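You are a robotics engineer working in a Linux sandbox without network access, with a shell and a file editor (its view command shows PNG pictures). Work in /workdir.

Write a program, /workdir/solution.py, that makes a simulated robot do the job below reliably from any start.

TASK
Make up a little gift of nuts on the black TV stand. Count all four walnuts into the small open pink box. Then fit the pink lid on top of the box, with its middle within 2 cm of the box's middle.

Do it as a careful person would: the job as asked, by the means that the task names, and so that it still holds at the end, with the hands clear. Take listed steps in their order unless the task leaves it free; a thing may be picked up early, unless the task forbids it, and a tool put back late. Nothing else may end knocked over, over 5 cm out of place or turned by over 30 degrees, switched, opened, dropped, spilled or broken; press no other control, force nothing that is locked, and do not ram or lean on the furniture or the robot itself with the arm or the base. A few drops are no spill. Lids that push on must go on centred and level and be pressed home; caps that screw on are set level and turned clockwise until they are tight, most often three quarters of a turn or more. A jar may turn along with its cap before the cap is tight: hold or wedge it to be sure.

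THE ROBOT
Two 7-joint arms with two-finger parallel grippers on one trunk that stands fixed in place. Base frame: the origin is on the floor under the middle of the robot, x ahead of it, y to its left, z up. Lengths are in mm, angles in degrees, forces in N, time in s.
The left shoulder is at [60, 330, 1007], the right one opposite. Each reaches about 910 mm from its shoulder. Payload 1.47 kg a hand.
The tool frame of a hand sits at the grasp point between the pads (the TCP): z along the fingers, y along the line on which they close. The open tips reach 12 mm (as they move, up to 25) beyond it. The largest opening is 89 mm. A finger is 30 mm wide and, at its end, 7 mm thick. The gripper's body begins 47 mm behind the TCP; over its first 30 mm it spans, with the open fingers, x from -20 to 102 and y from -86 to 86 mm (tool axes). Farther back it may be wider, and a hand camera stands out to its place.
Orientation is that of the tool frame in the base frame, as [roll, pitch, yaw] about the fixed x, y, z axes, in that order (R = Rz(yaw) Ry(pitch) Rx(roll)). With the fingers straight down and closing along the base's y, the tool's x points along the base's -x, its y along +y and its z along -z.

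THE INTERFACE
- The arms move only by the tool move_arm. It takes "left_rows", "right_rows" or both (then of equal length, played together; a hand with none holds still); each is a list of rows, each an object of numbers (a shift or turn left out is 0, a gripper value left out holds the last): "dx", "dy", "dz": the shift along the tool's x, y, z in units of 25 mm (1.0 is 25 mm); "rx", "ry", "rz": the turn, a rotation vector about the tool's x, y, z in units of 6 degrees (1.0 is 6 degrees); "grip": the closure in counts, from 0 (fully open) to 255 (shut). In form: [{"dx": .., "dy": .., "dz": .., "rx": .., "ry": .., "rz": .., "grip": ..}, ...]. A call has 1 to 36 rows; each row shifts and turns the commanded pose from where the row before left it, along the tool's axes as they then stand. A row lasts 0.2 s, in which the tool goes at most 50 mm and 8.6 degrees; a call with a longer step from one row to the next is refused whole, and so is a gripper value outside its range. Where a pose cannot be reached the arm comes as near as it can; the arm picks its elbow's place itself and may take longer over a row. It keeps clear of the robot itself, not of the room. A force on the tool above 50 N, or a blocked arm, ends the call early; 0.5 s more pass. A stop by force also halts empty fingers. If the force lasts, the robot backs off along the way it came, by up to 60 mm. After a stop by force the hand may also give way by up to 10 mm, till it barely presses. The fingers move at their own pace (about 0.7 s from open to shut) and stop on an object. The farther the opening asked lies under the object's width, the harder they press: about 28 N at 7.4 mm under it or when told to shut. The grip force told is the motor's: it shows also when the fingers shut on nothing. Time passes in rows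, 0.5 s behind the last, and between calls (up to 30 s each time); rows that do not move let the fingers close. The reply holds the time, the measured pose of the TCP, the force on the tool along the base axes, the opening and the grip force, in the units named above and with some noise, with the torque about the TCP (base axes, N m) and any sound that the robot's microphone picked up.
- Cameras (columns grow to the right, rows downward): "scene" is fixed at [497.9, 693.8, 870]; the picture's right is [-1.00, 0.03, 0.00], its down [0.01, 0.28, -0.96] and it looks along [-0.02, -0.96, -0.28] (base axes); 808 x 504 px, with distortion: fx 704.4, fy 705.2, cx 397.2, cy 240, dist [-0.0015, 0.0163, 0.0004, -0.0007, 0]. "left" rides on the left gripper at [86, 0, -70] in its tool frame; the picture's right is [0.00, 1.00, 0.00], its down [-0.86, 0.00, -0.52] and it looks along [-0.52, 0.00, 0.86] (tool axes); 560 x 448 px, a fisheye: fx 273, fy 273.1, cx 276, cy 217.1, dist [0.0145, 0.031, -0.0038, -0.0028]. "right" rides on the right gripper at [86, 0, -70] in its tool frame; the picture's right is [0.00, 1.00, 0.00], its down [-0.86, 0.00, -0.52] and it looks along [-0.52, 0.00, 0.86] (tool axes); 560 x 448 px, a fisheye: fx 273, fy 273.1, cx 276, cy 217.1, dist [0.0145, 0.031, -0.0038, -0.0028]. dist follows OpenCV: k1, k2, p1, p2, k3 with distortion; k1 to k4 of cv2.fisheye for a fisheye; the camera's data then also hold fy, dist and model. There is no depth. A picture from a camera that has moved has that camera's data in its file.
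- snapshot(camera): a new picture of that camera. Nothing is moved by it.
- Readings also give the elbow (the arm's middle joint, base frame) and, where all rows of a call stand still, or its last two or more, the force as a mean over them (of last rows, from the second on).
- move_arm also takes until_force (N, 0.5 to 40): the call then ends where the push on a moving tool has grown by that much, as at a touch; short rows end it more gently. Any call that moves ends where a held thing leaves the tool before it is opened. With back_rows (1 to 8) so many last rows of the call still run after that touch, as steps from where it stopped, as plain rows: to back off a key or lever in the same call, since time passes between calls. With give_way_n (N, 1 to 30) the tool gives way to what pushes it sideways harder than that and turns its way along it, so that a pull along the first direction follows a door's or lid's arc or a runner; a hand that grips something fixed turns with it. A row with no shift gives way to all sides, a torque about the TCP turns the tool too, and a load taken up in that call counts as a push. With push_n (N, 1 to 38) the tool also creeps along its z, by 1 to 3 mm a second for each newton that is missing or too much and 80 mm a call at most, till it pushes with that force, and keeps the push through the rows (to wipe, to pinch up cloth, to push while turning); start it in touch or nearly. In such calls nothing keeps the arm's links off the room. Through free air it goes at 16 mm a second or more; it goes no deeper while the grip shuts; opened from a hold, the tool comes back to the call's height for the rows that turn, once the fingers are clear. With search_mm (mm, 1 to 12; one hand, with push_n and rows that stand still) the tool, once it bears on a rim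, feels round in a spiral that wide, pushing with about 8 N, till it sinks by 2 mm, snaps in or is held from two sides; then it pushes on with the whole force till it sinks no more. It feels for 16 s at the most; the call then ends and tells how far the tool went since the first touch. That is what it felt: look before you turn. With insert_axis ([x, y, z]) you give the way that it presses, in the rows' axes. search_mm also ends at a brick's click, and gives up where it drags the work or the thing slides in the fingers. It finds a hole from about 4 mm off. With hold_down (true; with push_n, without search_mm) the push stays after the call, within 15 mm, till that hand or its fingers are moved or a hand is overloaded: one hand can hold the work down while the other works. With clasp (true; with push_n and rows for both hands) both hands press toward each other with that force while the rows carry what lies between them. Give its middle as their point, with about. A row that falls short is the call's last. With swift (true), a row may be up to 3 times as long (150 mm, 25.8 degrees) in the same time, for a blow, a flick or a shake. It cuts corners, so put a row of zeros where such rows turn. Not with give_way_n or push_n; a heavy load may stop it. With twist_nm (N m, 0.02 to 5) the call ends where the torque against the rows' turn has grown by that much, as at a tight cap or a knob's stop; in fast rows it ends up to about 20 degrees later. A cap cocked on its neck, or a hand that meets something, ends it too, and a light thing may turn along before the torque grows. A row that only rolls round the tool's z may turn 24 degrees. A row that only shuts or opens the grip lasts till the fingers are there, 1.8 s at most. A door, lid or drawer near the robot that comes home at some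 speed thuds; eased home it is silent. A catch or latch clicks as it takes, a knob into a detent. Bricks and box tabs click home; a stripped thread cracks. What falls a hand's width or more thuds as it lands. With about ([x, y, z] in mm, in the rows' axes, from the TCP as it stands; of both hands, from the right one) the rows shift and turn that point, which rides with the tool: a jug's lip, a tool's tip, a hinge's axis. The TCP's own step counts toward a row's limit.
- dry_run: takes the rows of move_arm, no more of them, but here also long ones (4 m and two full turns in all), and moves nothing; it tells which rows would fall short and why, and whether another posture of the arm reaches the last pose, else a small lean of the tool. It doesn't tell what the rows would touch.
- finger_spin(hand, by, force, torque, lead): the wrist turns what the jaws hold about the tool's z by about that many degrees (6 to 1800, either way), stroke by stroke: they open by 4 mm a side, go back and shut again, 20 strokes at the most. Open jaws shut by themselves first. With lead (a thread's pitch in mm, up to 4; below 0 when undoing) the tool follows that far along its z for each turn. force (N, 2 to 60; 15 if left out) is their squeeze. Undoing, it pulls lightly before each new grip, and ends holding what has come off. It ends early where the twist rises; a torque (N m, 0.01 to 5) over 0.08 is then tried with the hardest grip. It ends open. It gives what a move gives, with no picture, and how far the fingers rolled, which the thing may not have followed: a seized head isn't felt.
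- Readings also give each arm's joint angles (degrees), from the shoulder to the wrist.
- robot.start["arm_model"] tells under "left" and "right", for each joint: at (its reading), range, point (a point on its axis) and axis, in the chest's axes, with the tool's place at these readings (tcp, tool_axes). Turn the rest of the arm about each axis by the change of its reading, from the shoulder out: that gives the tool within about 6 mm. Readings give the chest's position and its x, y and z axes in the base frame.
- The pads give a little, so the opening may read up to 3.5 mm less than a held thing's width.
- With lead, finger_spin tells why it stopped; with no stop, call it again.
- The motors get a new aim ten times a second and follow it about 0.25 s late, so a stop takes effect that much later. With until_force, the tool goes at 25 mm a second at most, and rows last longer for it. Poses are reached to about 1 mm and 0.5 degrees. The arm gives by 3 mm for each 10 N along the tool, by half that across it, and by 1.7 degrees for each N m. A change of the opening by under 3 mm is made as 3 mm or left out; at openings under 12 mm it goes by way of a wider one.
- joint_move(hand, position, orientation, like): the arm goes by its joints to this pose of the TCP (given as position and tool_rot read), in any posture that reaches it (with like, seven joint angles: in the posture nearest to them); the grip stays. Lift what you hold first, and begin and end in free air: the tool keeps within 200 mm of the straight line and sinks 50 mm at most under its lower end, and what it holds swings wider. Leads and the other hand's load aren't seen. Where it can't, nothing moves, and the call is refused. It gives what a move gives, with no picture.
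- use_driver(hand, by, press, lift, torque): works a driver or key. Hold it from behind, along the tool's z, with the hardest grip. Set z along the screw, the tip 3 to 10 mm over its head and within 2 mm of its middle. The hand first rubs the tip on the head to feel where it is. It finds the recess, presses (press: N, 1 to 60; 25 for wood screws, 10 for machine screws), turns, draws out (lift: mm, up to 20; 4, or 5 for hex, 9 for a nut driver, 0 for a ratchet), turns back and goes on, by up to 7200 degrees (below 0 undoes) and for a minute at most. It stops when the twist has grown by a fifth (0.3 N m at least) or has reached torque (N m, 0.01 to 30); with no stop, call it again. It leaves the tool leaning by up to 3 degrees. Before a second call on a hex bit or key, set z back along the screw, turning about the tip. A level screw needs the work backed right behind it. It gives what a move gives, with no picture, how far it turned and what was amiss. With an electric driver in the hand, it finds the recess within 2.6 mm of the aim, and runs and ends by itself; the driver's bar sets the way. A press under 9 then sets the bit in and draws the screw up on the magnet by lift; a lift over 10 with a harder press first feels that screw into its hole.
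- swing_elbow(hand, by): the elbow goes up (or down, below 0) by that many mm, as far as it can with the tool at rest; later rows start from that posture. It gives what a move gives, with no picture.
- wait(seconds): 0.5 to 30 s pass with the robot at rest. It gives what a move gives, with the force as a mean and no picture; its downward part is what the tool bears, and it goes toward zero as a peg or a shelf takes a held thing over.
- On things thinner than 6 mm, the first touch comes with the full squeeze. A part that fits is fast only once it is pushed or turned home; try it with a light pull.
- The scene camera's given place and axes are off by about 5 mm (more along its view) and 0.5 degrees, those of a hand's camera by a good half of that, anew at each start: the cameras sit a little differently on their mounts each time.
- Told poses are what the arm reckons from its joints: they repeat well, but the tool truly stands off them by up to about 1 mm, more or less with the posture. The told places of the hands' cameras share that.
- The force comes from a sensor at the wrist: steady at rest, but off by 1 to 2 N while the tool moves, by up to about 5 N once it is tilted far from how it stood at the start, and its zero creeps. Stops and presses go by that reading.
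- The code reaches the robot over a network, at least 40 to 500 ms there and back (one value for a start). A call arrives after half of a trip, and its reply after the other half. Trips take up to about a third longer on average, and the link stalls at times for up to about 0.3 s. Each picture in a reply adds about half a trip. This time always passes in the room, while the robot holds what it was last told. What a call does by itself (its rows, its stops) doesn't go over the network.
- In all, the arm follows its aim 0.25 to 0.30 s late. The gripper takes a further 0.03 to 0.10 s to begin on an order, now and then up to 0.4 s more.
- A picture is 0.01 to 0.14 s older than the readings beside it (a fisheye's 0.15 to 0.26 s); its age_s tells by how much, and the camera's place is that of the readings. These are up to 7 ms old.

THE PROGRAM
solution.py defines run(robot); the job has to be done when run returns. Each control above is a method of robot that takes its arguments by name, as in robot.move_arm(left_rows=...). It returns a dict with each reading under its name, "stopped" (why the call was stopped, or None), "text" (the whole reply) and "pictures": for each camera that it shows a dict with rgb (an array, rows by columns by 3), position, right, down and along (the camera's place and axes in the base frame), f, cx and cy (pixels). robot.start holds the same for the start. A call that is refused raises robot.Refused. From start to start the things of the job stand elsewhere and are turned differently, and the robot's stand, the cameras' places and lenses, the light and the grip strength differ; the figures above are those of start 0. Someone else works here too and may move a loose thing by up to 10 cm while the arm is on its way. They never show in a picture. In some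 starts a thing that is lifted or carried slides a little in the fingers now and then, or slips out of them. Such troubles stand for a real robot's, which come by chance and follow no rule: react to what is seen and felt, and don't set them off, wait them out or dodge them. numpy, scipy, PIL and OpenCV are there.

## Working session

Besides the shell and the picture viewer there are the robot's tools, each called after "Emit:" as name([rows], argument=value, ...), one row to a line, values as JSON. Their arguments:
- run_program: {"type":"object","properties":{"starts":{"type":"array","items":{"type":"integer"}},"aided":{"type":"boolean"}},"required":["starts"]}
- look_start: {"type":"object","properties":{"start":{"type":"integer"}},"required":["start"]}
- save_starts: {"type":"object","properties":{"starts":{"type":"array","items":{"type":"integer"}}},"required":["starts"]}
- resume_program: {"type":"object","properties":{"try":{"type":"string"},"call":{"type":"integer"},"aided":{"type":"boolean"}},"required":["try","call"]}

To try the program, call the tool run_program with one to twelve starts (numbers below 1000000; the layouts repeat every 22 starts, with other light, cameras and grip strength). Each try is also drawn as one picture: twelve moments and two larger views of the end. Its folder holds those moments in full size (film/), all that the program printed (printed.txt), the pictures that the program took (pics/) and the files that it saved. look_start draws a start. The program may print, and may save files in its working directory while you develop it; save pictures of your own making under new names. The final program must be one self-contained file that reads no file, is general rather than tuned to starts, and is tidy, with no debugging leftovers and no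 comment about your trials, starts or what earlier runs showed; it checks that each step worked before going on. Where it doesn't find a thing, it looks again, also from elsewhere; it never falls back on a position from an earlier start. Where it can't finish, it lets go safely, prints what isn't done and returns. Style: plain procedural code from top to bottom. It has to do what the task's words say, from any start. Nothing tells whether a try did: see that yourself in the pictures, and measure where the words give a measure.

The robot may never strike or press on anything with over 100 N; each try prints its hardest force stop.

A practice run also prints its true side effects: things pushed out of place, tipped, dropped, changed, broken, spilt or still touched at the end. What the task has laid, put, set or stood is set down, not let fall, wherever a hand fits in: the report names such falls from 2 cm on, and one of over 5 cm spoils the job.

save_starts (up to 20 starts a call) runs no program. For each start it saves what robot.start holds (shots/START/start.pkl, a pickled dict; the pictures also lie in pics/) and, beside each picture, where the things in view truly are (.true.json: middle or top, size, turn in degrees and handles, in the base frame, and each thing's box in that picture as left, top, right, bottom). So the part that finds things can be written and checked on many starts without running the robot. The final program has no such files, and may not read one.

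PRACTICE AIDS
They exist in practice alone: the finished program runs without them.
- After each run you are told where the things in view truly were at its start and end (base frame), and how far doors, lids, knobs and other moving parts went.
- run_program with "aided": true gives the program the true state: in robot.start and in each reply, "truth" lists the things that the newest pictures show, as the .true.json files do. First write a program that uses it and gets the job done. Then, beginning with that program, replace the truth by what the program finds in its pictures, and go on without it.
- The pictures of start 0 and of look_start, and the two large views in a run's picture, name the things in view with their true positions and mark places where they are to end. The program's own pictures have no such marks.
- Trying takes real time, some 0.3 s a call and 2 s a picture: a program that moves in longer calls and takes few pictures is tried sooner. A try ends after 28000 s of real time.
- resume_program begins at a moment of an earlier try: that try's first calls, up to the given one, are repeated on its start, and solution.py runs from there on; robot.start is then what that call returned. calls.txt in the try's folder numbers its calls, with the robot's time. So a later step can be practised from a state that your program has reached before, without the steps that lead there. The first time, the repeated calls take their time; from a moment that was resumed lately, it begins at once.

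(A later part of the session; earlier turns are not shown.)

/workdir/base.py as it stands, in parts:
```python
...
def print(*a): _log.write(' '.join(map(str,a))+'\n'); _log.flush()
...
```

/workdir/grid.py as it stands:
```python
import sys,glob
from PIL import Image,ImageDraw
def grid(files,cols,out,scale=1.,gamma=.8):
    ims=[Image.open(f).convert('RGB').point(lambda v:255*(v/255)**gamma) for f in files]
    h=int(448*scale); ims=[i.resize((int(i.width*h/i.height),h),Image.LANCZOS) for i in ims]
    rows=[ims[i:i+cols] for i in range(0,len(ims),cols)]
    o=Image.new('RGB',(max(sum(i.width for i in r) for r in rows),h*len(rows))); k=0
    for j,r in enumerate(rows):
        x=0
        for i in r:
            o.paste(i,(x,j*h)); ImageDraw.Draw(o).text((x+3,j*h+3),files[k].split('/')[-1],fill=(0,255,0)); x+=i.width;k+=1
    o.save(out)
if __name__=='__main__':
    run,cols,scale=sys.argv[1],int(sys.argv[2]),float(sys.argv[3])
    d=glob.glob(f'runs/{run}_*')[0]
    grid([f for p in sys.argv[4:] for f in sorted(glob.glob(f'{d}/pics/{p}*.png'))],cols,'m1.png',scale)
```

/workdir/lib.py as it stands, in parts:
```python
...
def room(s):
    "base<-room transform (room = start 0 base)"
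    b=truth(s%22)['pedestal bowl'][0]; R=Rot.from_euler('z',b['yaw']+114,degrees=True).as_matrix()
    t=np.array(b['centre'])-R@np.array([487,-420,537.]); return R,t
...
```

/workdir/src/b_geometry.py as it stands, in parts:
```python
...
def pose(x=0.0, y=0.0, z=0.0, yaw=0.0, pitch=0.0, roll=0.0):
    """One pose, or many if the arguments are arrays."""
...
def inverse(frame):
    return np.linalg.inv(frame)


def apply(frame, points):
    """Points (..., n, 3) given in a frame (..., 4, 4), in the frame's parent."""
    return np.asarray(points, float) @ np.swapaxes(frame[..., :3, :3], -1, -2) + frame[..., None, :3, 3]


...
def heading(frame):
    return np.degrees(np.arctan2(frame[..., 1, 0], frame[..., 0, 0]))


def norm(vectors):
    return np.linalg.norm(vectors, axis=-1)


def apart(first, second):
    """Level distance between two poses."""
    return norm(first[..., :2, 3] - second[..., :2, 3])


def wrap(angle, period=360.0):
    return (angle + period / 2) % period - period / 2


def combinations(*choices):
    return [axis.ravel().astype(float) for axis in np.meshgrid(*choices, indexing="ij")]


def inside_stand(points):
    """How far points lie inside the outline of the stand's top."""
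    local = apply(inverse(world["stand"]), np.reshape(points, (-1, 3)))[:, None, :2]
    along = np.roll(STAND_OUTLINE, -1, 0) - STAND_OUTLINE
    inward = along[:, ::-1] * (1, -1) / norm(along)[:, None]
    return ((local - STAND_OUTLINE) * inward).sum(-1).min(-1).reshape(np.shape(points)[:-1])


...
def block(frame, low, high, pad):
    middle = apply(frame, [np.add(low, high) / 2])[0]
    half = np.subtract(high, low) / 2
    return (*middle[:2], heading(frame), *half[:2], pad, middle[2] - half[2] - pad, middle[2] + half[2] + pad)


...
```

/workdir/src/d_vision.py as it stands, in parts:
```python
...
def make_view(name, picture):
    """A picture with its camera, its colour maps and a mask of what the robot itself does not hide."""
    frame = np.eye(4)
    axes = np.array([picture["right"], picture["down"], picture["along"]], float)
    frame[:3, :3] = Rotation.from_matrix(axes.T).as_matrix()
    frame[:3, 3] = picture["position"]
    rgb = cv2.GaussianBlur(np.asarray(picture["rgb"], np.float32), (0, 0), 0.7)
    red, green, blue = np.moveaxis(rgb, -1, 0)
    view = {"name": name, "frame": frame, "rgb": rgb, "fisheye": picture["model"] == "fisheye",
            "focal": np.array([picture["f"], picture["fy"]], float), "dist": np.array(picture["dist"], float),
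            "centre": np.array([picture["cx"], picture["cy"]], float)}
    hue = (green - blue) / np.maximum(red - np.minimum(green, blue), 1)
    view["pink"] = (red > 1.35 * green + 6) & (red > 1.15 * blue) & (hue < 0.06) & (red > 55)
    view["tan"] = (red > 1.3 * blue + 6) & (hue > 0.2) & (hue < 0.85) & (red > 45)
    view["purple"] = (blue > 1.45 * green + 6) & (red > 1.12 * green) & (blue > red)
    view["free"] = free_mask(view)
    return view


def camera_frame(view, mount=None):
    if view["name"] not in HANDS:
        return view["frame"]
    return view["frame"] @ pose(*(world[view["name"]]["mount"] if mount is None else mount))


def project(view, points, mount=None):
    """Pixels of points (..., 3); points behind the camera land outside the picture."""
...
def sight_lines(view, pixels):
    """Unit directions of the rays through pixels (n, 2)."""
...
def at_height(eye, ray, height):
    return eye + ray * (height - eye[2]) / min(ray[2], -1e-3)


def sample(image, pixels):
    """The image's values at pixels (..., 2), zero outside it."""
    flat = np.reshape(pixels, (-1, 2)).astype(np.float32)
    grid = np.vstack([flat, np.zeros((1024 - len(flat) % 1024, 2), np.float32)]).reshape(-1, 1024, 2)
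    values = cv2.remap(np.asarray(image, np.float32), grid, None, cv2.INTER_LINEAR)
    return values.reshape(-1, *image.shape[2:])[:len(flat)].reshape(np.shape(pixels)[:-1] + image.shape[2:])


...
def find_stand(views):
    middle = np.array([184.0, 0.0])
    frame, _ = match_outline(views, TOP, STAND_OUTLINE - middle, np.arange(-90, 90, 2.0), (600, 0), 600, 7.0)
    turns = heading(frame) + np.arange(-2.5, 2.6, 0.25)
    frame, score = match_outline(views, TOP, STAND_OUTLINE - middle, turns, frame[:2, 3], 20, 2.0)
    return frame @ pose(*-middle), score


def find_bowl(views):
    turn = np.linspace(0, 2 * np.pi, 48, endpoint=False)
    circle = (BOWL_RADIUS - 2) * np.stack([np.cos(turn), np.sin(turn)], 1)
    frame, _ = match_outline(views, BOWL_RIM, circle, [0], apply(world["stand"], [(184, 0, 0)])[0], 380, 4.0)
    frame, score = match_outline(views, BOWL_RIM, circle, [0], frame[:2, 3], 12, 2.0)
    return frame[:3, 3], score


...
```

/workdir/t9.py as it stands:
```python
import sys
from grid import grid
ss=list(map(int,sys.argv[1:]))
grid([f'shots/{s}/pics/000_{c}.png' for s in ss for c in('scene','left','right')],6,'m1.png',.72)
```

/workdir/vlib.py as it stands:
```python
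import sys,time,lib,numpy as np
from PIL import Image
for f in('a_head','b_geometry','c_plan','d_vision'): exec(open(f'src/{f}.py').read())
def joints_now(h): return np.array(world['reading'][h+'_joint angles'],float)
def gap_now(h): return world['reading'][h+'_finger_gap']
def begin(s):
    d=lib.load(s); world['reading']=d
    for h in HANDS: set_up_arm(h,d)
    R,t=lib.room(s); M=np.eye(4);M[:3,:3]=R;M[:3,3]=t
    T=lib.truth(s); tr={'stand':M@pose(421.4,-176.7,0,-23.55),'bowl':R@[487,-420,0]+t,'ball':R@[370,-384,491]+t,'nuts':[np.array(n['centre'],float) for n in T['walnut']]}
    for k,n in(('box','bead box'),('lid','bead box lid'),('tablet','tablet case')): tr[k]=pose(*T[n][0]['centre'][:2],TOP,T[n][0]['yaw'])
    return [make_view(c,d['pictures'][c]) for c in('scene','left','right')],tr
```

```bash
cd /workdir && sed -i "s/T=lib.truth(s); tr=/T={**lib.truth(s%22),**lib.truth(s)}; T.setdefault('tablet case',T['bead box']); tr=/" vlib.py && cat > v1.py <<'E'
from vlib import *
np.set_printoptions(suppress=True,precision=0)
for s in range(40):
    V,tr=begin(s); o=''
    for W in (V,V[1:]):
        f,sc=find_stand(W); world['stand']=f; e=inverse(tr['stand'])@f
        b,sb=find_bowl(W); A=inverse(tr['stand'])[:3,:3]
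        o+=' | stand %4.0f %4.0f %4.1f %.2f bowl %4.0f %4.0f %.2f'%(*e[:2,3],heading(e),sc,*(A@(b-tr['bowl']))[:2],sb)
    print(s,o)
E
python v1.py
```

```text
0  | stand   -2    4 -0.7 0.90 bowl    4    2 0.94 | stand   -2    5 -0.7 0.75 bowl    1    2 0.50
1  | stand   -6   -3 -1.0 0.97 bowl  -10    1 0.76 | stand   -7    2 -0.7 0.76 bowl  -13    5 0.45
2  | stand    1    5 -0.2 1.00 bowl   -4    5 1.37 | stand   -5    7 -1.0 0.60 bowl   -4    5 0.75
3  | stand   -2  -10 -0.7 0.79 bowl   14   -5 0.59 | stand   -3   -1 -0.7 0.64 bowl   14   -5 0.50
4  | stand   -3    4  0.3 0.91 bowl   -5    4 1.05 | stand   -6    0 -0.5 0.58 bowl   -1    3 0.73
5  | stand   -9    0 -1.0 0.74 bowl   -3   -2 0.95 | stand   -5    1 -0.5 0.56 bowl   -1    2 0.78
6  | stand   -1    6 -0.5 1.04 bowl   -1    2 1.11 | stand   -1    7 -0.7 0.75 bowl    0    1 0.75
7  | stand   -1    6 -1.2 0.87 bowl   -9    1 1.05 | stand   -5    5 -0.5 0.69 bowl   -8    5 0.78
8  | stand   -2    5 -0.7 0.92 bowl  -19   14 0.70 | stand   -0    8  0.0 0.59 bowl    3    3 0.45
9  | stand    1   -1 -0.2 0.98 bowl   -7    5 0.91 | stand    1   -2 -0.2 0.65 bowl   -2    4 0.77
10  | stand   -4    4 -0.2 1.01 bowl  -17   32 0.62 | stand   -3    1 -0.2 0.71 bowl    2   -5 0.48
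11  | stand   -3    6 -0.7 0.89 bowl   -0    8 0.88 | stand   -4    6 -1.0 0.77 bowl   -2    5 0.62
12  | stand   -3   -2 -0.7 0.93 bowl    2   -1 0.85 | stand   -3   -5 -0.2 0.88 bowl   -3    2 0.71
13  | stand   -3   10 -0.7 0.87 bowl   -4    5 1.25 | stand   -4    0 -1.0 0.67 bowl   -4    5 0.61
14  | stand   -5    0 -0.5 1.06 bowl   -4   -1 1.09 | stand   -7    2 -1.0 0.79 bowl   -3    0 0.66
15  | stand   -1   -1 -0.2 0.96 bowl   -2   -0 1.04 | stand   -5    9 -0.7 0.69 bowl   -4    5 0.68
16  | stand   -8   -5 -0.5 1.06 bowl  -10    6 0.89 | stand   -8   -5 -0.5 0.77 bowl   -8    7 0.70
17  | stand   -4    2 -0.2 1.15 bowl   -7   -9 0.95 | stand   -5    5 -0.5 0.87 bowl   -4    3 0.71
18  | stand   -4    0  0.0 0.92 bowl   -6    9 0.80 | stand   -3    3 -0.2 0.81 bowl   -6    9 0.68
19  | stand    2   -2  0.0 0.80 bowl  -27   38 0.60 | stand   -1    4 -0.7 0.71 bowl   -1    0 0.56
20  | stand   -3    3 -0.2 1.08 bowl    1   -0 1.17 | stand   -3    2  0.0 0.79 bowl   -2    3 0.71
21  | stand   -0    0  0.0 0.93 bowl  -32   25 0.57 | stand    1    1  0.3 0.77 bowl   -3    4 0.50
22  | stand    1    2 -0.4 1.09 bowl    1   -2 0.75 | stand    2    1 -0.4 0.76 bowl    5    2 0.45
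23  | stand   -7    2 -0.5 0.98 bowl   -8    6 0.66 | stand   -6    0 -0.7 0.83 bowl  -12    3 0.54
24  | stand   -5   -6 -0.7 0.90 bowl   -9    0 1.18 | stand   -5   -8 -0.7 0.65 bowl   -7   -2 0.66
25  | stand   -7    1  0.0 0.71 bowl   -1    8 0.72 | stand   -7   -0  0.0 0.61 bowl   -8   -3 0.60
26  | stand   -7    1 -0.7 0.86 bowl   -5   -4 0.96 | stand   -6   -1 -0.7 0.81 bowl   -3   -3 0.77
27  | stand   -1    6 -0.2 0.92 bowl   20    3 0.77 | stand    1    5  0.0 0.71 bowl   -3   -1 0.51
28  | stand  -13   -2 -0.5 0.67 bowl    2    0 0.64 | stand  -13    2 -0.7 0.48 bowl    4    1 0.55
29  | stand   -4   -1 -0.5 0.78 bowl   -4    1 0.82 | stand   -4   -1 -0.5 0.71 bowl   -4    1 0.74
30  | stand    0    3 -0.4 1.04 bowl    2   -0 0.97 | stand   -0    4 -0.2 0.69 bowl    3    3 0.51
31  | stand   -6    9 -1.0 0.97 bowl  -10    6 1.01 | stand   -7    4 -1.0 0.74 bowl   -9    5 0.65
32  | stand   -0    5 -0.4 0.98 bowl   -1    3 1.03 | stand   -1    4 -0.2 0.63 bowl   -4    2 0.44
33  | stand   -1   19 -0.2 0.99 bowl   -2    3 1.08 | stand   -0    7 -0.7 0.76 bowl    1    1 0.75
34  | stand   -5    7 -0.5 0.94 bowl   -5    4 1.21 | stand   -3    5 -0.2 0.69 bowl   -7    3 0.85
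35  | stand    1    5 -0.7 0.86 bowl   -0    2 0.98 | stand    1    5 -0.7 0.80 bowl   -0    2 0.83
36  | stand   -7    7 -0.5 1.03 bowl   -6    1 1.03 | stand   -6    5 -0.2 0.83 bowl   -4    1 0.74
37  | stand   -3   -0  0.0 0.67 bowl   -2    1 0.82 | stand   -3    4  0.0 0.62 bowl   -2    1 0.71
38  | stand   -3   -3 -0.5 0.88 bowl  -10    2 1.02 | stand   -2   -2 -0.2 0.74 bowl   -6    0 0.80
39  | stand   -3    8 -0.2 1.04 bowl   -3    6 1.17 | stand   -3    4 -0.2 0.83 bowl   -4    5 0.80
```

```bash
cd /workdir && cat > src/e_things.py <<'E'
# ---------------------------------------------------------------- finding box, lid and walnuts

def block_edges(size, count):
    """Points along a block's edges, with each edge's direction and the normals of its two faces."""
    points, along, first, second = [], [], [], []
    for axis in range(3):
        for one, two in zip(*combinations((-1, 1), (-1, 1))):
            way, face, other = np.roll(np.eye(3), -axis, 0) * [[1], [one], [two]]
            for share in np.linspace(-0.42, 0.42, max(2, round(count * size[axis] / 80))):
                points.append((way * share + (face + other) / 2) * size + (0, 0, size[2] / 2))
                along.append(way)
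                first.append(face)
                second.append(other)
    return np.array(points), np.array(along), np.array(first), np.array(second)


def hits_block(frames, size, eye, points):
    """Whether the rays from the eye through points (m, 3), given in each block's frame, meet the block."""
    eye = apply(inverse(frames), [eye])
    way = points - eye + 1e-9
    low = (np.array([-0.5, -0.5, 0]) * size - eye) / way
    high = (np.array([0.5, 0.5, 1]) * size - eye) / way
    return np.minimum(low, high).max(-1) < np.maximum(low, high).min(-1)


def without_block(view, frame, size):
    """The view with a block's silhouette masked out."""
    if frame is None:
        return view
    pixels = project(view, apply(frame @ pose(z=-3), block_edges(size + 6, 12)[0]))
    return dict(view, free=cv2.fillConvexPoly(view["free"].copy(), cv2.convexHull(pixels.astype(np.int32)), 0))


def silhouette_scores(views, frames, size):
    """How well blocks at the given poses explain the pink in the pictures, and how much of them is in view."""
    points, _, first, second = block_edges(size, 4)
    x, y = combinations((-0.25, 0.25), (-0.25, 0.25))
    inner = np.vstack([points - 4 * (first + second), np.stack([x, y, 0 * x + 1], 1) * size])
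    outer = points + 5 * (first + second)
    score, seen = np.zeros(len(frames)), np.zeros(len(frames))
    for view in views:
        vote = np.dstack([(2 * view["pink"] - 1) * view["free"], view["free"]])
        beside = ~hits_block(frames, size + (4, 4, 2), camera_frame(view)[:3, 3], outer)
        within = sample(vote, project(view, apply(frames, inner))).mean(1)
        around = (sample(vote, project(view, apply(frames, outer))) * beside[..., None]).sum(1)
        around /= np.maximum(beside.sum(1), 1)[:, None]
        score += (within[:, 0] - around[:, 0]) / 2
        seen += (within[:, 1] + around[:, 1]) / 2
    return score, seen


def search_block(views, size, height):
    """Search the whole stand for the box or lid. Returns its rough pose, or None."""
    x, y = combinations(np.arange(0, 370, 8), np.arange(-412, 413, 8))
    spots = apply(world["stand"], np.stack([x, y, 0 * x + height], 1))
    votes = sum(sample(view["pink"] * view["free"], project(view, spots + (0, 0, size[2] * 0.9))) for view in views)
    spots = spots[(votes > 0.5) & (inside_stand(spots) > 10)]
    if not len(spots):
        return None
    frames = pose(*spots.T[:, :, None], np.arange(0, 180, 15)).reshape(-1, 4, 4)
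    scores, _ = silhouette_scores(views, frames, size)
    frames = frames[np.argsort(-scores)[:12]]
    for step in (4, 2):
        x, y, yaw = combinations((-step, 0, step), (-step, 0, step), (-1.2 * step, 0, 1.2 * step))
        frames = (frames[:, None] @ pose(x, y, 0, yaw)).reshape(-1, 4, 4)
        scores, seen = silhouette_scores(views, frames, size)
        frames = frames[np.argsort(-scores)[:6]]
    best = np.argmax(scores)
    return frames[0] if scores[best] > max(0.3, 0.5 * seen[best]) else None


def trace_outline(view, frame, size, span, mount):
    """Find the block's outline near where it is expected.

    Returns the points of the block, the pixels found for them, the normals there and how many were tried.
    """
    points, along, first, second = block_edges(size, 22)
    to_eye = apply(inverse(frame), [camera_frame(view, mount)[:3, 3]]) - points
    outline = ((first * to_eye).sum(1) > 0) != ((second * to_eye).sum(1) > 0)
    points, along, outward = points[outline], along[outline], (first + second)[outline]
    pixels, ahead, outside = (project(view, apply(frame, points + step), mount) for step in (0, along, outward))
    normals = (ahead - pixels)[:, ::-1] * (1, -1)
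    normals *= (np.sign((normals * (outside - pixels)).sum(1)) / (norm(normals) + 1e-9))[:, None]
    steps = np.arange(-span - 2, span + 2.1, 0.5)
    lines = pixels[:, None] + normals[:, None] * steps[:, None]
    tried = sample(view["free"], lines).min(1) > 0.5
    chroma = sample(view["rgb"][..., 0] - view["rgb"][..., 1], lines)
    drop = chroma[:, :-6] - chroma[:, 6:]
    rows, peak = np.arange(len(points)), drop[:, 1:-1].argmax(1) + 1
    before, top, after = (drop[rows, peak + k] for k in (-1, 0, 1))
    offset = steps[peak + 3] + 0.25 * np.clip((after - before) / (2 * top - before - after + 1e-6), -1, 1)
    found = pixels + normals * offset[:, None]
    good = (tried & (top > 0.3 * chroma[rows, peak]) & (top > 12) & (top >= np.maximum(before, after))
            & (sample(view["pink"], found - 2 * normals) > 0.3))
    return points[good], found[good], normals[good], tried.sum()


def fit_block(views, frame, size, freedom, mount_freedom=1e-3):
    """Refine a block's pose on its outline in one hand's pictures.

    freedom gives how far it may be off in x, y, z, yaw, pitch and roll. Returns the pose, the camera's
    mount correction, and the pose's uncertainty in the same six terms (infinite if the block is not there).
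    """
    mount = world[views[0]["name"]]["mount"]
    spread = np.concatenate([freedom, mount_freedom * np.array([3.0, 3.0, 3.0, 0.35, 0.35, 0.35])])
    guess = np.zeros(12)

    def misses(values, traces):
        change = values * spread
        moved = frame @ pose(*change[:6])
        return np.concatenate([((project(view, apply(moved, points), mount + change[6:]) - found) * normals).sum(1)
                               for view, (points, found, normals, _) in zip(views, traces)])

    def costs(values, traces, scale):
        return np.concatenate([scale * np.arcsinh(misses(values, traces) / scale), values])

    for span in (14, 8, 4, 3):
        change = guess * spread
        traces = [trace_outline(view, frame @ pose(*change[:6]), size, span, mount + change[6:]) for view in views]
        result = least_squares(costs, guess, args=(traces, span / 6), max_nfev=15)
        guess = result.x
    agreeing = (np.abs(misses(guess, traces)) < 1.3).sum()
    doubt = np.sqrt(np.diag(np.linalg.inv(result.jac.T @ result.jac)))[:6] * spread[:6]
    if agreeing < max(16, 0.5 * sum(trace[3] for trace in traces)):
        doubt += np.inf
    return frame @ pose(*(guess * spread)[:6]), mount + (guess * spread)[6:], doubt


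def nut_rays(view):
    """Rays to the walnuts that a picture shows on the stand, each with how much of a whole walnut it shows."""
    eye = camera_frame(view)[:3, 3]
    edge = np.vstack([np.linspace(a, b, 30) for a, b in zip(STAND_OUTLINE, np.roll(STAND_OUTLINE, -1, 0))])
    edge = apply(world["stand"], np.column_stack([edge, np.full(len(edge), TOP)]))
    region = cv2.fillPoly(np.zeros_like(view["free"]), [project(view, edge).astype(np.int32)], 1)
    mask = cv2.morphologyEx((view["tan"] * region).astype(np.uint8), cv2.MORPH_CLOSE, np.ones((3, 3)))
    depth = cv2.distanceTransform(mask, cv2.DIST_L2, 5)
    rows, columns = np.nonzero(mask)
    pixels = np.stack([columns, rows], 1)
    discs = []
    while depth.max() > 3 and len(discs) < 12:
        _, inner, _, middle = cv2.minMaxLoc(depth)
        point = at_height(eye, sight_lines(view, middle)[0], NUT_LEVELS[0])
        radius = view["focal"][0] * 16 / norm(point - eye)
        if 0.5 * radius < inner < 1.6 * radius:
            discs.append((middle, radius))
        cv2.circle(depth, middle, int(max(1.45 * min(radius, 1.3 * inner), inner) + 1), 0, -1)
    found = []
    for middle, radius in discs:
        distance = norm(pixels - middle)
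        nearest = np.min([norm(pixels - other) for other, _ in discs], 0)
        own = pixels[(distance < 1.5 * radius) & (distance <= nearest)]
        found.append((sight_lines(view, own.mean(0))[0], len(own) / (np.pi * radius ** 2)))
    return found


def through_opening(eye, ray):
    local = apply(inverse(world["box"]), [at_height(eye, ray, RIM)])[0]
    return bool((np.abs(local[:2]) < BOX[:2] / 2).all())


E
python - <<'E'
s=open('/workdir/src/d_vision.py').read()
s=s.replace("""    view["pink"] = (red > 1.35 * green + 6) & (red > 1.15 * blue) & (hue < 0.06) & (red > 55)
""","""    pink = (red > 1.35 * green + 6) & (red > 1.15 * blue) & (hue < 0.06)
    brightest = np.percentile((red - green)[pink], 90) if pink.any() else 0
    view["pink"] = pink & (red - green > max(22, 0.33 * brightest))
""")
open('/workdir/src/d_vision.py','w').write(s)
E
sed -i "s/'d_vision')/'d_vision','e_things')/" vlib.py; cat > v2.py <<'E'
from vlib import *
np.set_printoptions(suppress=True,precision=0)
def err(f,t): return '   None     ' if f is None else '%4.0f mm %3.0f d'%(apart(f,t),wrap(heading(f)-heading(t),180))
for s in range(40):
    V,tr=begin(s); world['stand']=tr['stand']; t0=time.time()
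    b=search_block(V,BOX,TOP); l=search_block([without_block(v,b,BOX) for v in V],LID,TOP); o='%2d box %s lid %s %.1fs'%(s,err(b,tr['box']),err(l,tr['lid']),time.time()-t0)
    for v in V[1:]:
        f,_,d=fit_block([without_block(v,l,LID)],b,BOX,(20,20,.01,15,.01,.01)); o+=' | %s %.1f'%(err(f,tr['box']),d[:2].max())
    for v in V:
        o+=' '+v['name'][0]+':'
        for r,a in nut_rays(v): o+=' %.0f(%.1f)'%(min(norm(at_height(v['frame'][:3,3],r,487)-n) for n in tr['nuts']),a)
    print(o,flush=True)
E
python v2.py
```

```text
 0 box    3 mm  -1 d lid    4 mm  -1 d 0.5s |    4 mm   0 d 0.2 |    3 mm  -1 d 0.5 s: 15(1.1) 23(1.1) 19(1.0) 19(1.0) l: 4(1.5) 4(1.4) 5(1.5) 5(1.4) r: 3(1.3) 2(1.3) 2(1.2) 3(1.1)
 1 box    2 mm   3 d lid    1 mm  -2 d 0.4s |    5 mm  -0 d 0.3 |    5 mm   1 d 0.5 s: 10(1.1) 8(1.0) 9(1.0) 9(1.0) l: 4(1.2) 7(1.3) 7(0.9) r: 5(1.3) 5(1.3) 7(1.1) 8(1.1)
 2 box    4 mm  -1 d lid    4 mm  -1 d 0.5s |    4 mm  -0 d 0.3 |    7 mm   0 d 0.5 s: 7(1.0) 8(0.9) 8(0.9) 8(0.9) l: 2(1.3) 7(1.4) 3(1.3) 3(1.3) r: 6(1.3) 5(1.3) 6(1.2) 6(1.1)
 3 box    2 mm  -0 d lid    3 mm  -3 d 0.6s |    3 mm  -0 d 0.5 |   13 mm   4 d 0.5 s: 3(1.0) 5(1.0) 4(0.9) 5(1.0) l: 2(1.2) 7(0.9) r: 3(1.4) 5(1.4) 6(1.3) 6(1.3)
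 4 box    4 mm   1 d lid    7 mm   1 d 0.5s |    4 mm   1 d 0.4 |   10 mm  -1 d 0.5 s: 9(1.1) 8(1.0) 8(1.0) 8(1.0) l: 4(1.3) 6(1.4) 5(1.2) 14(0.7) r: 7(1.6) 8(1.5) 9(1.4) 7(1.1) 243(0.6)
 5 box    6 mm   1 d lid    5 mm   3 d 0.6s |    6 mm  -1 d 0.7 |    5 mm  -0 d 0.5 s: 317(0.6) 297(1.1) 282(0.8) 9(1.0) 9(0.9) 272(1.0) 297(0.9) 9(0.9) 12(0.8) l: 7(1.3) 11(1.3) 18(0.5) r: 6(1.3) 5(1.3) 5(1.1) 5(1.0) 250(0.9) 232(0.9) 220(0.9) 211(0.8)
 6 box    3 mm   4 d lid    5 mm  -2 d 0.4s |    4 mm  -0 d 0.3 |    6 mm  -0 d 0.4 s: 4(1.3) 4(1.3) 4(1.2) 6(1.2) l: 3(1.4) 2(1.5) 3(1.3) r: 7(1.3) 6(1.3) 6(1.2) 7(1.2)
 7 box    2 mm   0 d lid    2 mm  -1 d 0.4s |    2 mm  -0 d 0.2 |    3 mm  -0 d 0.4 s: 5(1.1) 3(1.0) 6(0.9) 4(1.0) l: 4(1.2) 7(1.2) 4(1.1) 5(1.1) r: 2(1.2) 3(1.1) 3(1.0) 3(1.0)
 8 box    3 mm   5 d lid    2 mm   2 d 0.5s |   11 mm  -1 d inf |   12 mm  -0 d 1.2 s: 4(1.4) 5(1.2) 8(1.4) 1(1.1) 228(1.6) 190(1.0) 224(1.5) 178(1.1) 113(0.8) l: 1(1.4) 3(1.3) 3(1.2) 5(1.2) r: 6(1.3) 7(1.3)
 9 box    3 mm   3 d lid    0 mm   1 d 0.5s |    4 mm   1 d 0.3 |    2 mm  -0 d 0.3 s: 3(1.0) 3(0.9) 3(0.8) 5(0.9) l: 5(1.4) 3(1.3) 4(1.2) 2(1.2) r: 2(1.4) 3(1.4) 3(1.3) 3(1.2)
10 box    4 mm  -2 d lid    1 mm   2 d 0.4s |    2 mm  -0 d 0.2 |    3 mm   0 d 0.5 s: 11(1.2) 12(1.1) 5(1.1) 13(1.1) l: 1(1.6) 4(1.8) 1(1.6) 1(1.5) r: 2(1.2) 2(1.1) 1(1.1) 5(0.7)
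11 box    5 mm   0 d lid    4 mm  -1 d 0.4s |    5 mm  -1 d 0.3 |    5 mm  -1 d 0.4 s: 16(1.3) 20(1.1) 19(1.1) 21(1.1) l: 5(1.4) 7(1.2) 7(1.2) 11(0.9) r: 3(1.4) 4(1.3) 4(1.3)
12 box    8 mm  -1 d lid    8 mm  -1 d 0.5s |    4 mm  -0 d 0.4 |    4 mm   1 d 0.5 s: 16(1.2) 14(1.1) 16(1.1) 16(1.0) l: 4(1.2) 7(1.3) 5(1.2) r: 4(1.1) 4(1.1) 3(1.1) 3(1.1)
13 box    7 mm   5 d lid    8 mm   1 d 0.5s |    4 mm  -0 d 0.5 |    5 mm   1 d 0.5 s: 6(1.1) 6(1.1) 9(1.1) 8(1.1) l: 1(1.2) 8(1.3) 202(1.6) 227(1.5) 231(1.0) 217(0.9) 8(0.5) 227(0.7) r: 3(1.2) 4(1.3) 4(1.2)
14 box    5 mm   4 d lid    6 mm   0 d 0.4s |    4 mm  -1 d 0.4 |    3 mm  -1 d 0.3 s: 31(0.9) 16(1.4) 334(0.8) 27(0.8) 337(0.5) 349(0.6) l: 3(1.0) 4(1.2) r: 5(1.3) 4(1.3) 4(1.1) 4(1.1)
15 box    4 mm  -2 d lid    2 mm  -1 d 0.4s |    3 mm  -2 d 0.5 |    4 mm  -1 d 0.6 s: 5(1.3) 3(1.2) 5(1.2) 5(1.1) l: 3(1.2) 5(1.4) 3(1.1) r: 3(1.4) 3(1.4) 3(1.3) 3(1.4)
16 box    5 mm  -2 d lid    6 mm  -0 d 0.5s |    8 mm  -2 d 0.6 |    7 mm  -1 d 0.5 s: 2(1.1) 4(1.0) 4(1.0) 4(1.0) l: 7(1.1) 9(1.2) 9(0.9) r: 5(1.3) 5(1.3) 6(1.3) 6(1.2)
17 box    3 mm   5 d lid    2 mm  -0 d 0.4s |    2 mm  -0 d 0.3 |    5 mm  -0 d 0.4 s: 6(1.0) 7(1.0) 7(0.9) 8(0.9) l: 2(1.3) 5(1.5) 4(1.2) r: 4(1.3) 4(1.3) 3(1.2) 3(1.2)
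18 box    5 mm   1 d lid    6 mm   0 d 0.5s |    2 mm  -0 d 0.4 |    1 mm   0 d 0.5 s: 11(1.1) 11(1.1) 11(1.0) 11(1.0) l: 2(1.2) 3(1.3) 3(1.1) 2(1.1) r: 2(1.2) 2(1.2) 2(1.1) 2(1.0)
19 box    3 mm   4 d lid    1 mm   2 d 0.4s |    2 mm   1 d 0.4 |    2 mm   1 d 0.4 s: 7(1.0) 8(1.0) 13(1.0) 8(0.8) l: 3(1.2) 3(1.4) 3(1.3) 6(1.2) r: 1(1.4) 1(1.4) 0(1.3) 4(0.9)
20 box    6 mm   0 d lid    2 mm  -0 d 0.5s |    2 mm   0 d 0.4 |    3 mm  -1 d 0.8 s: 15(1.0) 13(0.9) 15(0.9) 12(0.9) l: 9(1.6) 4(1.5) r: 2(1.3) 2(1.3) 2(1.4) 2(1.2)
21 box    5 mm   1 d lid    6 mm   0 d 0.5s |    4 mm   1 d 0.2 |    4 mm   1 d 0.5 s: 27(1.4) 13(1.0) 9(0.8) l: 9(1.6) 4(1.4) 6(1.3) 5(1.4) r: 2(1.3) 2(1.2) 2(1.3) 6(0.9)
22 box    3 mm   2 d lid    6 mm   2 d 0.4s |    6 mm  -1 d 0.3 |    5 mm  -1 d 0.5 s: 16(1.2) 23(1.1) 18(1.1) 19(1.0) l: 9(1.6) 13(1.7) 9(1.6) 9(1.5) r: 4(1.2) 4(1.2) 4(1.1) 4(0.6)
23 box    5 mm   0 d lid    3 mm   2 d 0.4s |    3 mm   0 d 0.3 |    4 mm   1 d 0.4 s: 9(1.3) 10(1.3) 10(1.2) 9(1.2) l: 4(1.3) 10(1.4) 4(1.2) 14(0.4) r: 4(1.4) 4(1.3) 6(1.2) 6(1.1)
24 box    6 mm   6 d lid    6 mm   2 d 0.5s |    6 mm   0 d 0.5 |   11 mm  -2 d 0.8 s: 11(0.9) 12(0.9) 13(1.0) 10(0.9) l: 6(1.2) 7(1.3) 5(1.0) 16(0.4) r: 7(1.3) 7(1.3) 7(1.3) 6(1.2)
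25 box    5 mm  -5 d lid    8 mm   2 d 0.6s |    7 mm   0 d 0.5 |    5 mm  -5 d inf s: 38(1.1) 38(1.1) 47(0.9) 46(0.9) l: 7(1.3) 7(1.4) 7(1.2) 7(1.1) 205(0.8) r: 6(1.1) 7(1.3) 4(1.3)
26 box    3 mm   1 d lid    8 mm   1 d 0.4s |    1 mm   0 d 0.4 |    8 mm   0 d 0.4 s: 16(1.1) 21(1.2) 18(1.1) 19(1.1) l: 2(1.3) 3(1.3) r: 7(1.3) 6(1.3) 6(1.3) 11(0.6)
27 box    2 mm   4 d lid    6 mm   1 d 0.5s |    2 mm   1 d 0.5 |   17 mm  -6 d inf s: 12(1.2) 14(1.1) 13(1.1) 12(1.0) l: 7(1.3) 2(1.3) 2(1.2) 3(1.1) 225(0.8) r: 4(1.3) 1(1.2) 2(1.2) 3(1.0)
28 box    3 mm   1 d lid    2 mm   0 d 0.4s |    9 mm  -3 d 0.4 |    6 mm  -1 d 0.4 s: 9(1.3) 10(1.3) 9(1.2) 10(1.2) l: 9(1.5) 17(0.9) r: 2(1.4) 4(1.3) 3(1.2) 5(1.2)
29 box    4 mm   0 d lid    3 mm  -3 d 0.3s |    3 mm   1 d 0.3 |    3 mm   1 d 0.6 s: 14(1.3) 15(1.2) 15(1.2) 17(1.2) l: 7(1.3) 13(1.3) 9(1.1) r: 3(1.3) 1(1.3) 1(1.1) 2(1.1)
30 box  143 mm  74 d lid  175 mm -65 d 0.4s |  143 mm  78 d 0.4 |  139 mm  78 d inf s: 13(1.3) 24(1.3) 14(1.0) 17(1.1) l: 2(1.8) 1(1.5) 1(1.3) 3(1.4) r: 3(1.2) 3(1.2) 3(1.2) 3(0.9)
31 box    6 mm  -2 d lid    5 mm   1 d 0.4s |    1 mm  -0 d 0.5 |    7 mm  -0 d 0.4 s: 8(1.3) 8(1.3) 8(1.2) 8(1.2) l: 4(1.2) 5(1.2) 10(0.6) r: 8(1.3) 8(1.3) 9(1.2) 12(0.9)
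32 box    0 mm   1 d lid    2 mm  -1 d 0.5s |    1 mm   0 d 0.3 |   29 mm  -0 d 1.2 s: 9(1.2) 14(1.2) 9(1.1) 9(1.1) l: 1(1.5) 2(1.6) 1(1.4) 4(1.4) r: 17(1.1) 21(1.2)
33 box    3 mm   0 d lid    2 mm  -1 d 0.3s |    4 mm  -0 d 0.4 |    7 mm  -0 d 0.3 s: 8(1.2) 9(1.2) 8(1.1) 9(1.1) l: 4(1.2) 7(1.3) 3(1.3) 2(1.2) r: 4(1.2) 3(1.3) 5(1.1) 5(1.1)
34 box    3 mm   4 d lid    4 mm  -1 d 0.4s |    1 mm  -1 d 0.3 |    5 mm  -1 d 0.6 s: 22(0.8) 20(0.7) 25(0.5) l: 5(1.2) 10(1.3) 5(1.2) 5(1.0) r: 2(1.2) 2(1.2) 2(1.1) 1(1.1)
35 box    2 mm  -0 d lid    2 mm  -1 d 0.4s |    5 mm   0 d 0.5 |    7 mm  -1 d 0.6 s: 5(1.1) 6(1.1) 5(1.0) 6(1.1) l: 3(1.3) 8(1.5) 5(1.3) 238(1.3) 225(1.1) 203(1.5) 227(1.0) 217(1.0) r: 2(1.3) 4(1.3) 4(1.2) 2(1.2)
36 box    7 mm  -1 d lid    4 mm  -2 d 0.3s |    6 mm  -0 d 0.4 |    3 mm  -1 d 0.3 s: 4(1.4) 4(1.3) 6(1.3) 5(1.2) l: 5(1.0) 4(1.0) r: 3(1.3) 3(1.4) 2(1.2) 3(1.2)
37 box    8 mm   0 d lid    5 mm  -1 d 0.4s |    5 mm  -1 d 0.5 |    0 mm  -0 d 0.6 s: 9(1.2) 12(1.1) 12(1.1) 10(1.1) l: 13(1.4) 8(1.2) 12(0.9) r: 2(1.5) 2(1.5) 1(1.4) 2(1.4)
38 box    5 mm  -2 d lid    6 mm  -1 d 0.5s |    5 mm  -0 d 0.4 |    7 mm  -2 d 0.5 s: 6(1.1) 4(1.0) 5(1.0) 6(1.0) l: 6(1.4) 9(1.5) 5(1.4) 5(1.3) r: 6(1.3) 5(1.3) 6(1.2) 6(1.2)
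39 box    6 mm  -3 d lid    5 mm  -0 d 0.3s |    1 mm  -1 d 0.3 |    6 mm  -1 d 0.4 s: 13(1.2) 13(1.2) 13(1.1) 13(1.1) l: 2(1.2) 5(1.3) 4(1.2) 4(1.1) r: 2(1.3) 3(1.2) 3(1.2) 2(1.2)
```

```bash
cd /workdir && cat > v3.py <<'E'
from vlib import *
rows=[]
for s in range(40):
    V,tr=begin(s); world['stand']=tr['stand']; R,t=lib.room(s)
    for v in V:
        rgb=v['rgb']; px=rgb[(v['free']>0)][::7]; m=px.max(1); neutral=px[(m<245)&(m>70)&(px.min(1)>0.72*m)]; g=np.median(neutral/neutral.mean(1,keepdims=True),0)
        c=rgb/g
        for nm,P in(('nut',np.array(tr['nuts'])),('phone',np.array([R@[350,-515,520]+t]))):
            for p in P:
                uv=project(v,p); k=sample(c,uv+np.random.randn(30,2)*1.5).mean(0)
                if sample(v['free'],uv)>.5 and k[0]>1.08*k[2]: rows.append((nm,k[0]/k[2],k[0]/k[1],k[0],s,v['name'],*g))
for nm in('nut','phone'):
    a=np.array([r[1:4] for r in rows if r[0]==nm]); print(nm,len(a),np.percentile(a,[0,2,10,50,90,98,100],axis=0).T.round(2))
print(np.percentile([r[6:] for r in rows],[0,50,100],axis=0).round(2))
E
python v3.py; python t9.py 30 8
```

```text
nut 410 [[  1.3    1.84   1.94   2.02   2.14   2.21   2.41]
 [  1.21   1.31   1.32   1.34   1.37   1.39   1.47]
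 [ 29.75  45.07  72.22 100.97 132.3  151.55 169.22]]
phone 11 [[  1.08   1.08   1.08   1.09   1.1    1.11   1.11]
 [  1.     1.     1.     1.01   1.01   1.01   1.01]
 [126.01 126.1  126.46 147.93 168.25 184.15 188.13]]
[[0.93 0.97 0.9 ]
 [1.01 1.   0.99]
 [1.1  1.03 1.07]]
```

View /workdir/m1.png

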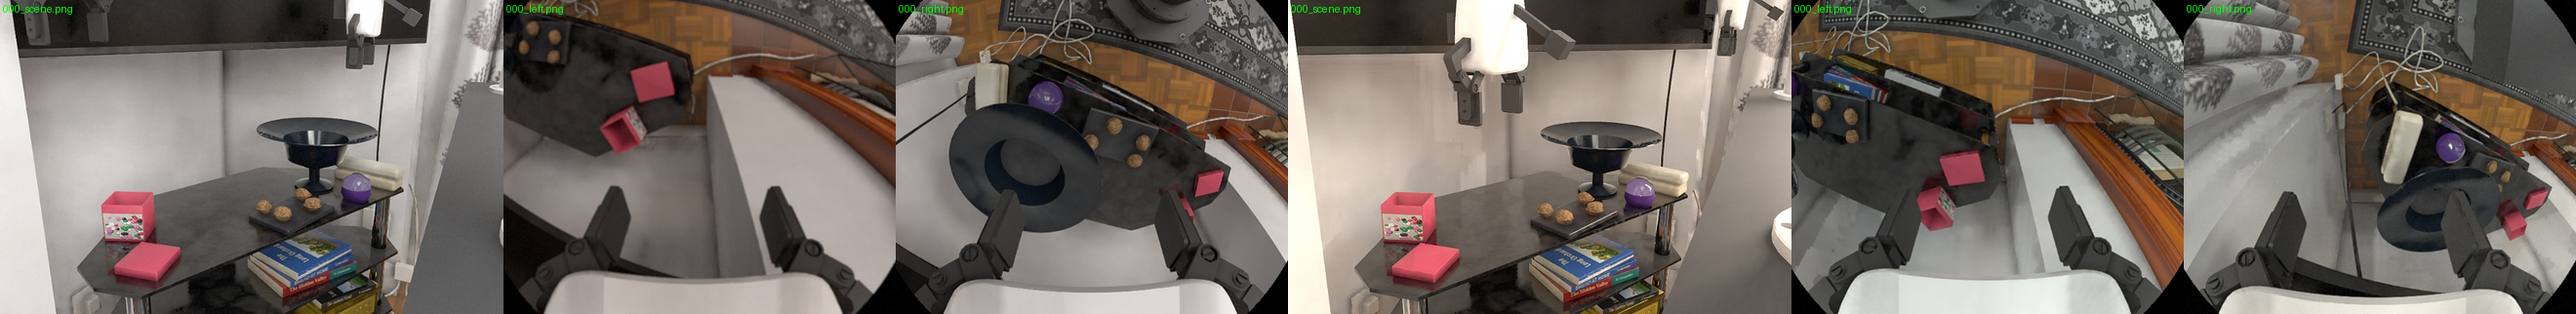

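```bash
cd /workdir && python - <<'E'
s=open('/workdir/src/d_vision.py').read()
s=s.replace("""    red, green, blue = np.moveaxis(rgb, -1, 0)
""","""    some = rgb[::3, ::3].reshape(-1, 3)
    grey = some[(some.max(1) < 245) & (some.max(1) > 60) & (some.min(1) > 0.72 * some.max(1))]
    rgb /= np.median(grey / grey.mean(1, keepdims=True), 0)
    red, green, blue = np.moveaxis(rgb, -1, 0)
""")
s=s.replace("""(red > 1.3 * blue + 6) & (hue > 0.2) & (hue < 0.85) & (red > 45)""","""(red > 1.42 * blue + 4) & (hue > 0.25) & (hue < 0.72) & (red > 30)""")
open('/workdir/src/d_vision.py','w').write(s)
s=open('/workdir/src/e_things.py').read()
s=s.replace('''Returns its rough pose, or None."""''','''Returns its rough pose, or None, and a score."""''')
s=s.replace("""    if not len(spots):
        return None
""","""    if not len(spots):
        return None, 0.0
""")
s=s.replace("""    return frames[0] if scores[best] > max(0.3, 0.5 * seen[best]) else None
""",'''    return (frames[0], scores[best]) if scores[best] > max(0.25, 0.4 * seen[best]) else (None, 0.0)


def search_box_and_lid(views):
    """Both are the same pink, so each is sought first in turn and the better pair is kept."""
    pairs = []
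    for sizes in ((BOX, LID), (LID, BOX)):
        first, first_score = search_block(views, sizes[0], TOP)
        second, second_score = search_block([without_block(view, first, sizes[0]) for view in views], sizes[1], TOP)
        pairs.append((first_score + second_score, (first, second) if sizes[0] is BOX else (second, first)))
    return max(pairs, key=lambda pair: pair[0])[1]
''')
s=s.replace("""        vote = np.dstack([(2 * view["pink"] - 1) * view["free"], view["free"]])
""","""        vote = np.dstack([(2 * view["pink"] - 1) * view["free"], view["free"]])
""")
open('/workdir/src/e_things.py','w').write(s)
E
cat > v2.py <<'E'
from vlib import *
def err(f,t): return (999,0) if f is None else (apart(f,t),abs(wrap(heading(f)-heading(t),180)))
for s in range(40):
    V,tr=begin(s); world['stand']=tr['stand']; o=''
    for nm,W in(('slr',V),('sl',V[:2]),('sr',V[::2]),('lr',V[1:]),('l',V[1:2]),('s',V[:1])):
        b,l=search_box_and_lid(W); eb,el=err(b,tr['box']),err(l,tr['lid'])
        if max(eb[0],el[0])>(12 if 's' not in nm or len(nm)>2 else 35) or max(eb[1],el[1])>12: o+=' %s box %.0f/%.0f lid %.0f/%.0f;'%(nm,*eb,*el)
    for v in V:
        d=[min(norm(at_height(v['frame'][:3,3],r,487)-n) for n in tr['nuts']) for r,a in nut_rays(v)]
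        o+=' %s%d'%(v['name'][0],len(d))+''.join(' FALSE%.0f'%x for x in d if x>50)
    print(s,o,flush=True)
E
python v2.py
```

```text
0  sr box 5/1 lid 6/84; s box 13/11 lid 8/84; s4 l4 r4
1  s4 l3 r4
2  s4 l4 r4
3  s4 l2 r4
4  sl box 7/6 lid 4/88; s box 13/6 lid 17/86; s4 l4 r4
5  s box 39/6 lid 29/27; s4 l3 r4
6  sr box 3/86 lid 7/90; s box 10/86 lid 6/90; s4 l3 r4
7  s4 l4 r4
8  s4 l4 r2
9  s4 l4 r4
10  s4 l4 r4
11  s4 l4 r3
12  s4 l3 r4
13  sl box 7/2 lid 1/84; s4 l2 r3
14  s6 FALSE334 FALSE340 l2 r4
15  s box 7/85 lid 4/4; s4 l3 r4
16  sl box 8/87 lid 7/0; s4 l4 r4
17  sl box 3/3 lid 4/88; s box 11/82 lid 108/49; s4 l3 r4
18  s box 13/87 lid 13/2; s4 l4 r4
19  s4 l4 r4
20  s4 l2 r4
21  s4 l4 r4
22  l box 13/1 lid 8/1; s4 l4 r4
23  s box 4/3 lid 12/88; s4 l3 r4
24  sr box 9/14 lid 4/20; s box 25/1 lid 11/89; s4 l4 r4
25  sr box 39/0 lid 54/0; s box 39/0 lid 54/0; s4 l4 r3
26  s4 l2 r4
27  s4 l4 r4
28  l box 10/2 lid 13/0; s box 12/9 lid 12/70; s4 l2 r4
29  s4 l3 r4
30  s4 l4 r4
31  s box 11/2 lid 15/82; s4 l3 r4
32  sr box 7/2 lid 19/80; s4 l4 r2
33  s4 l4 r4
34  s4 l4 r4
35  s box 12/87 lid 12/1; s4 l3 r4
36  sr box 4/89 lid 8/2; s box 9/87 lid 11/2; s4 l2 r4
37  s4 l3 r4
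38  sr box 10/85 lid 6/1; s box 15/87 lid 11/88; s4 l4 r4
39  s box 14/73 lid 97/40; s4 l4 r4
```

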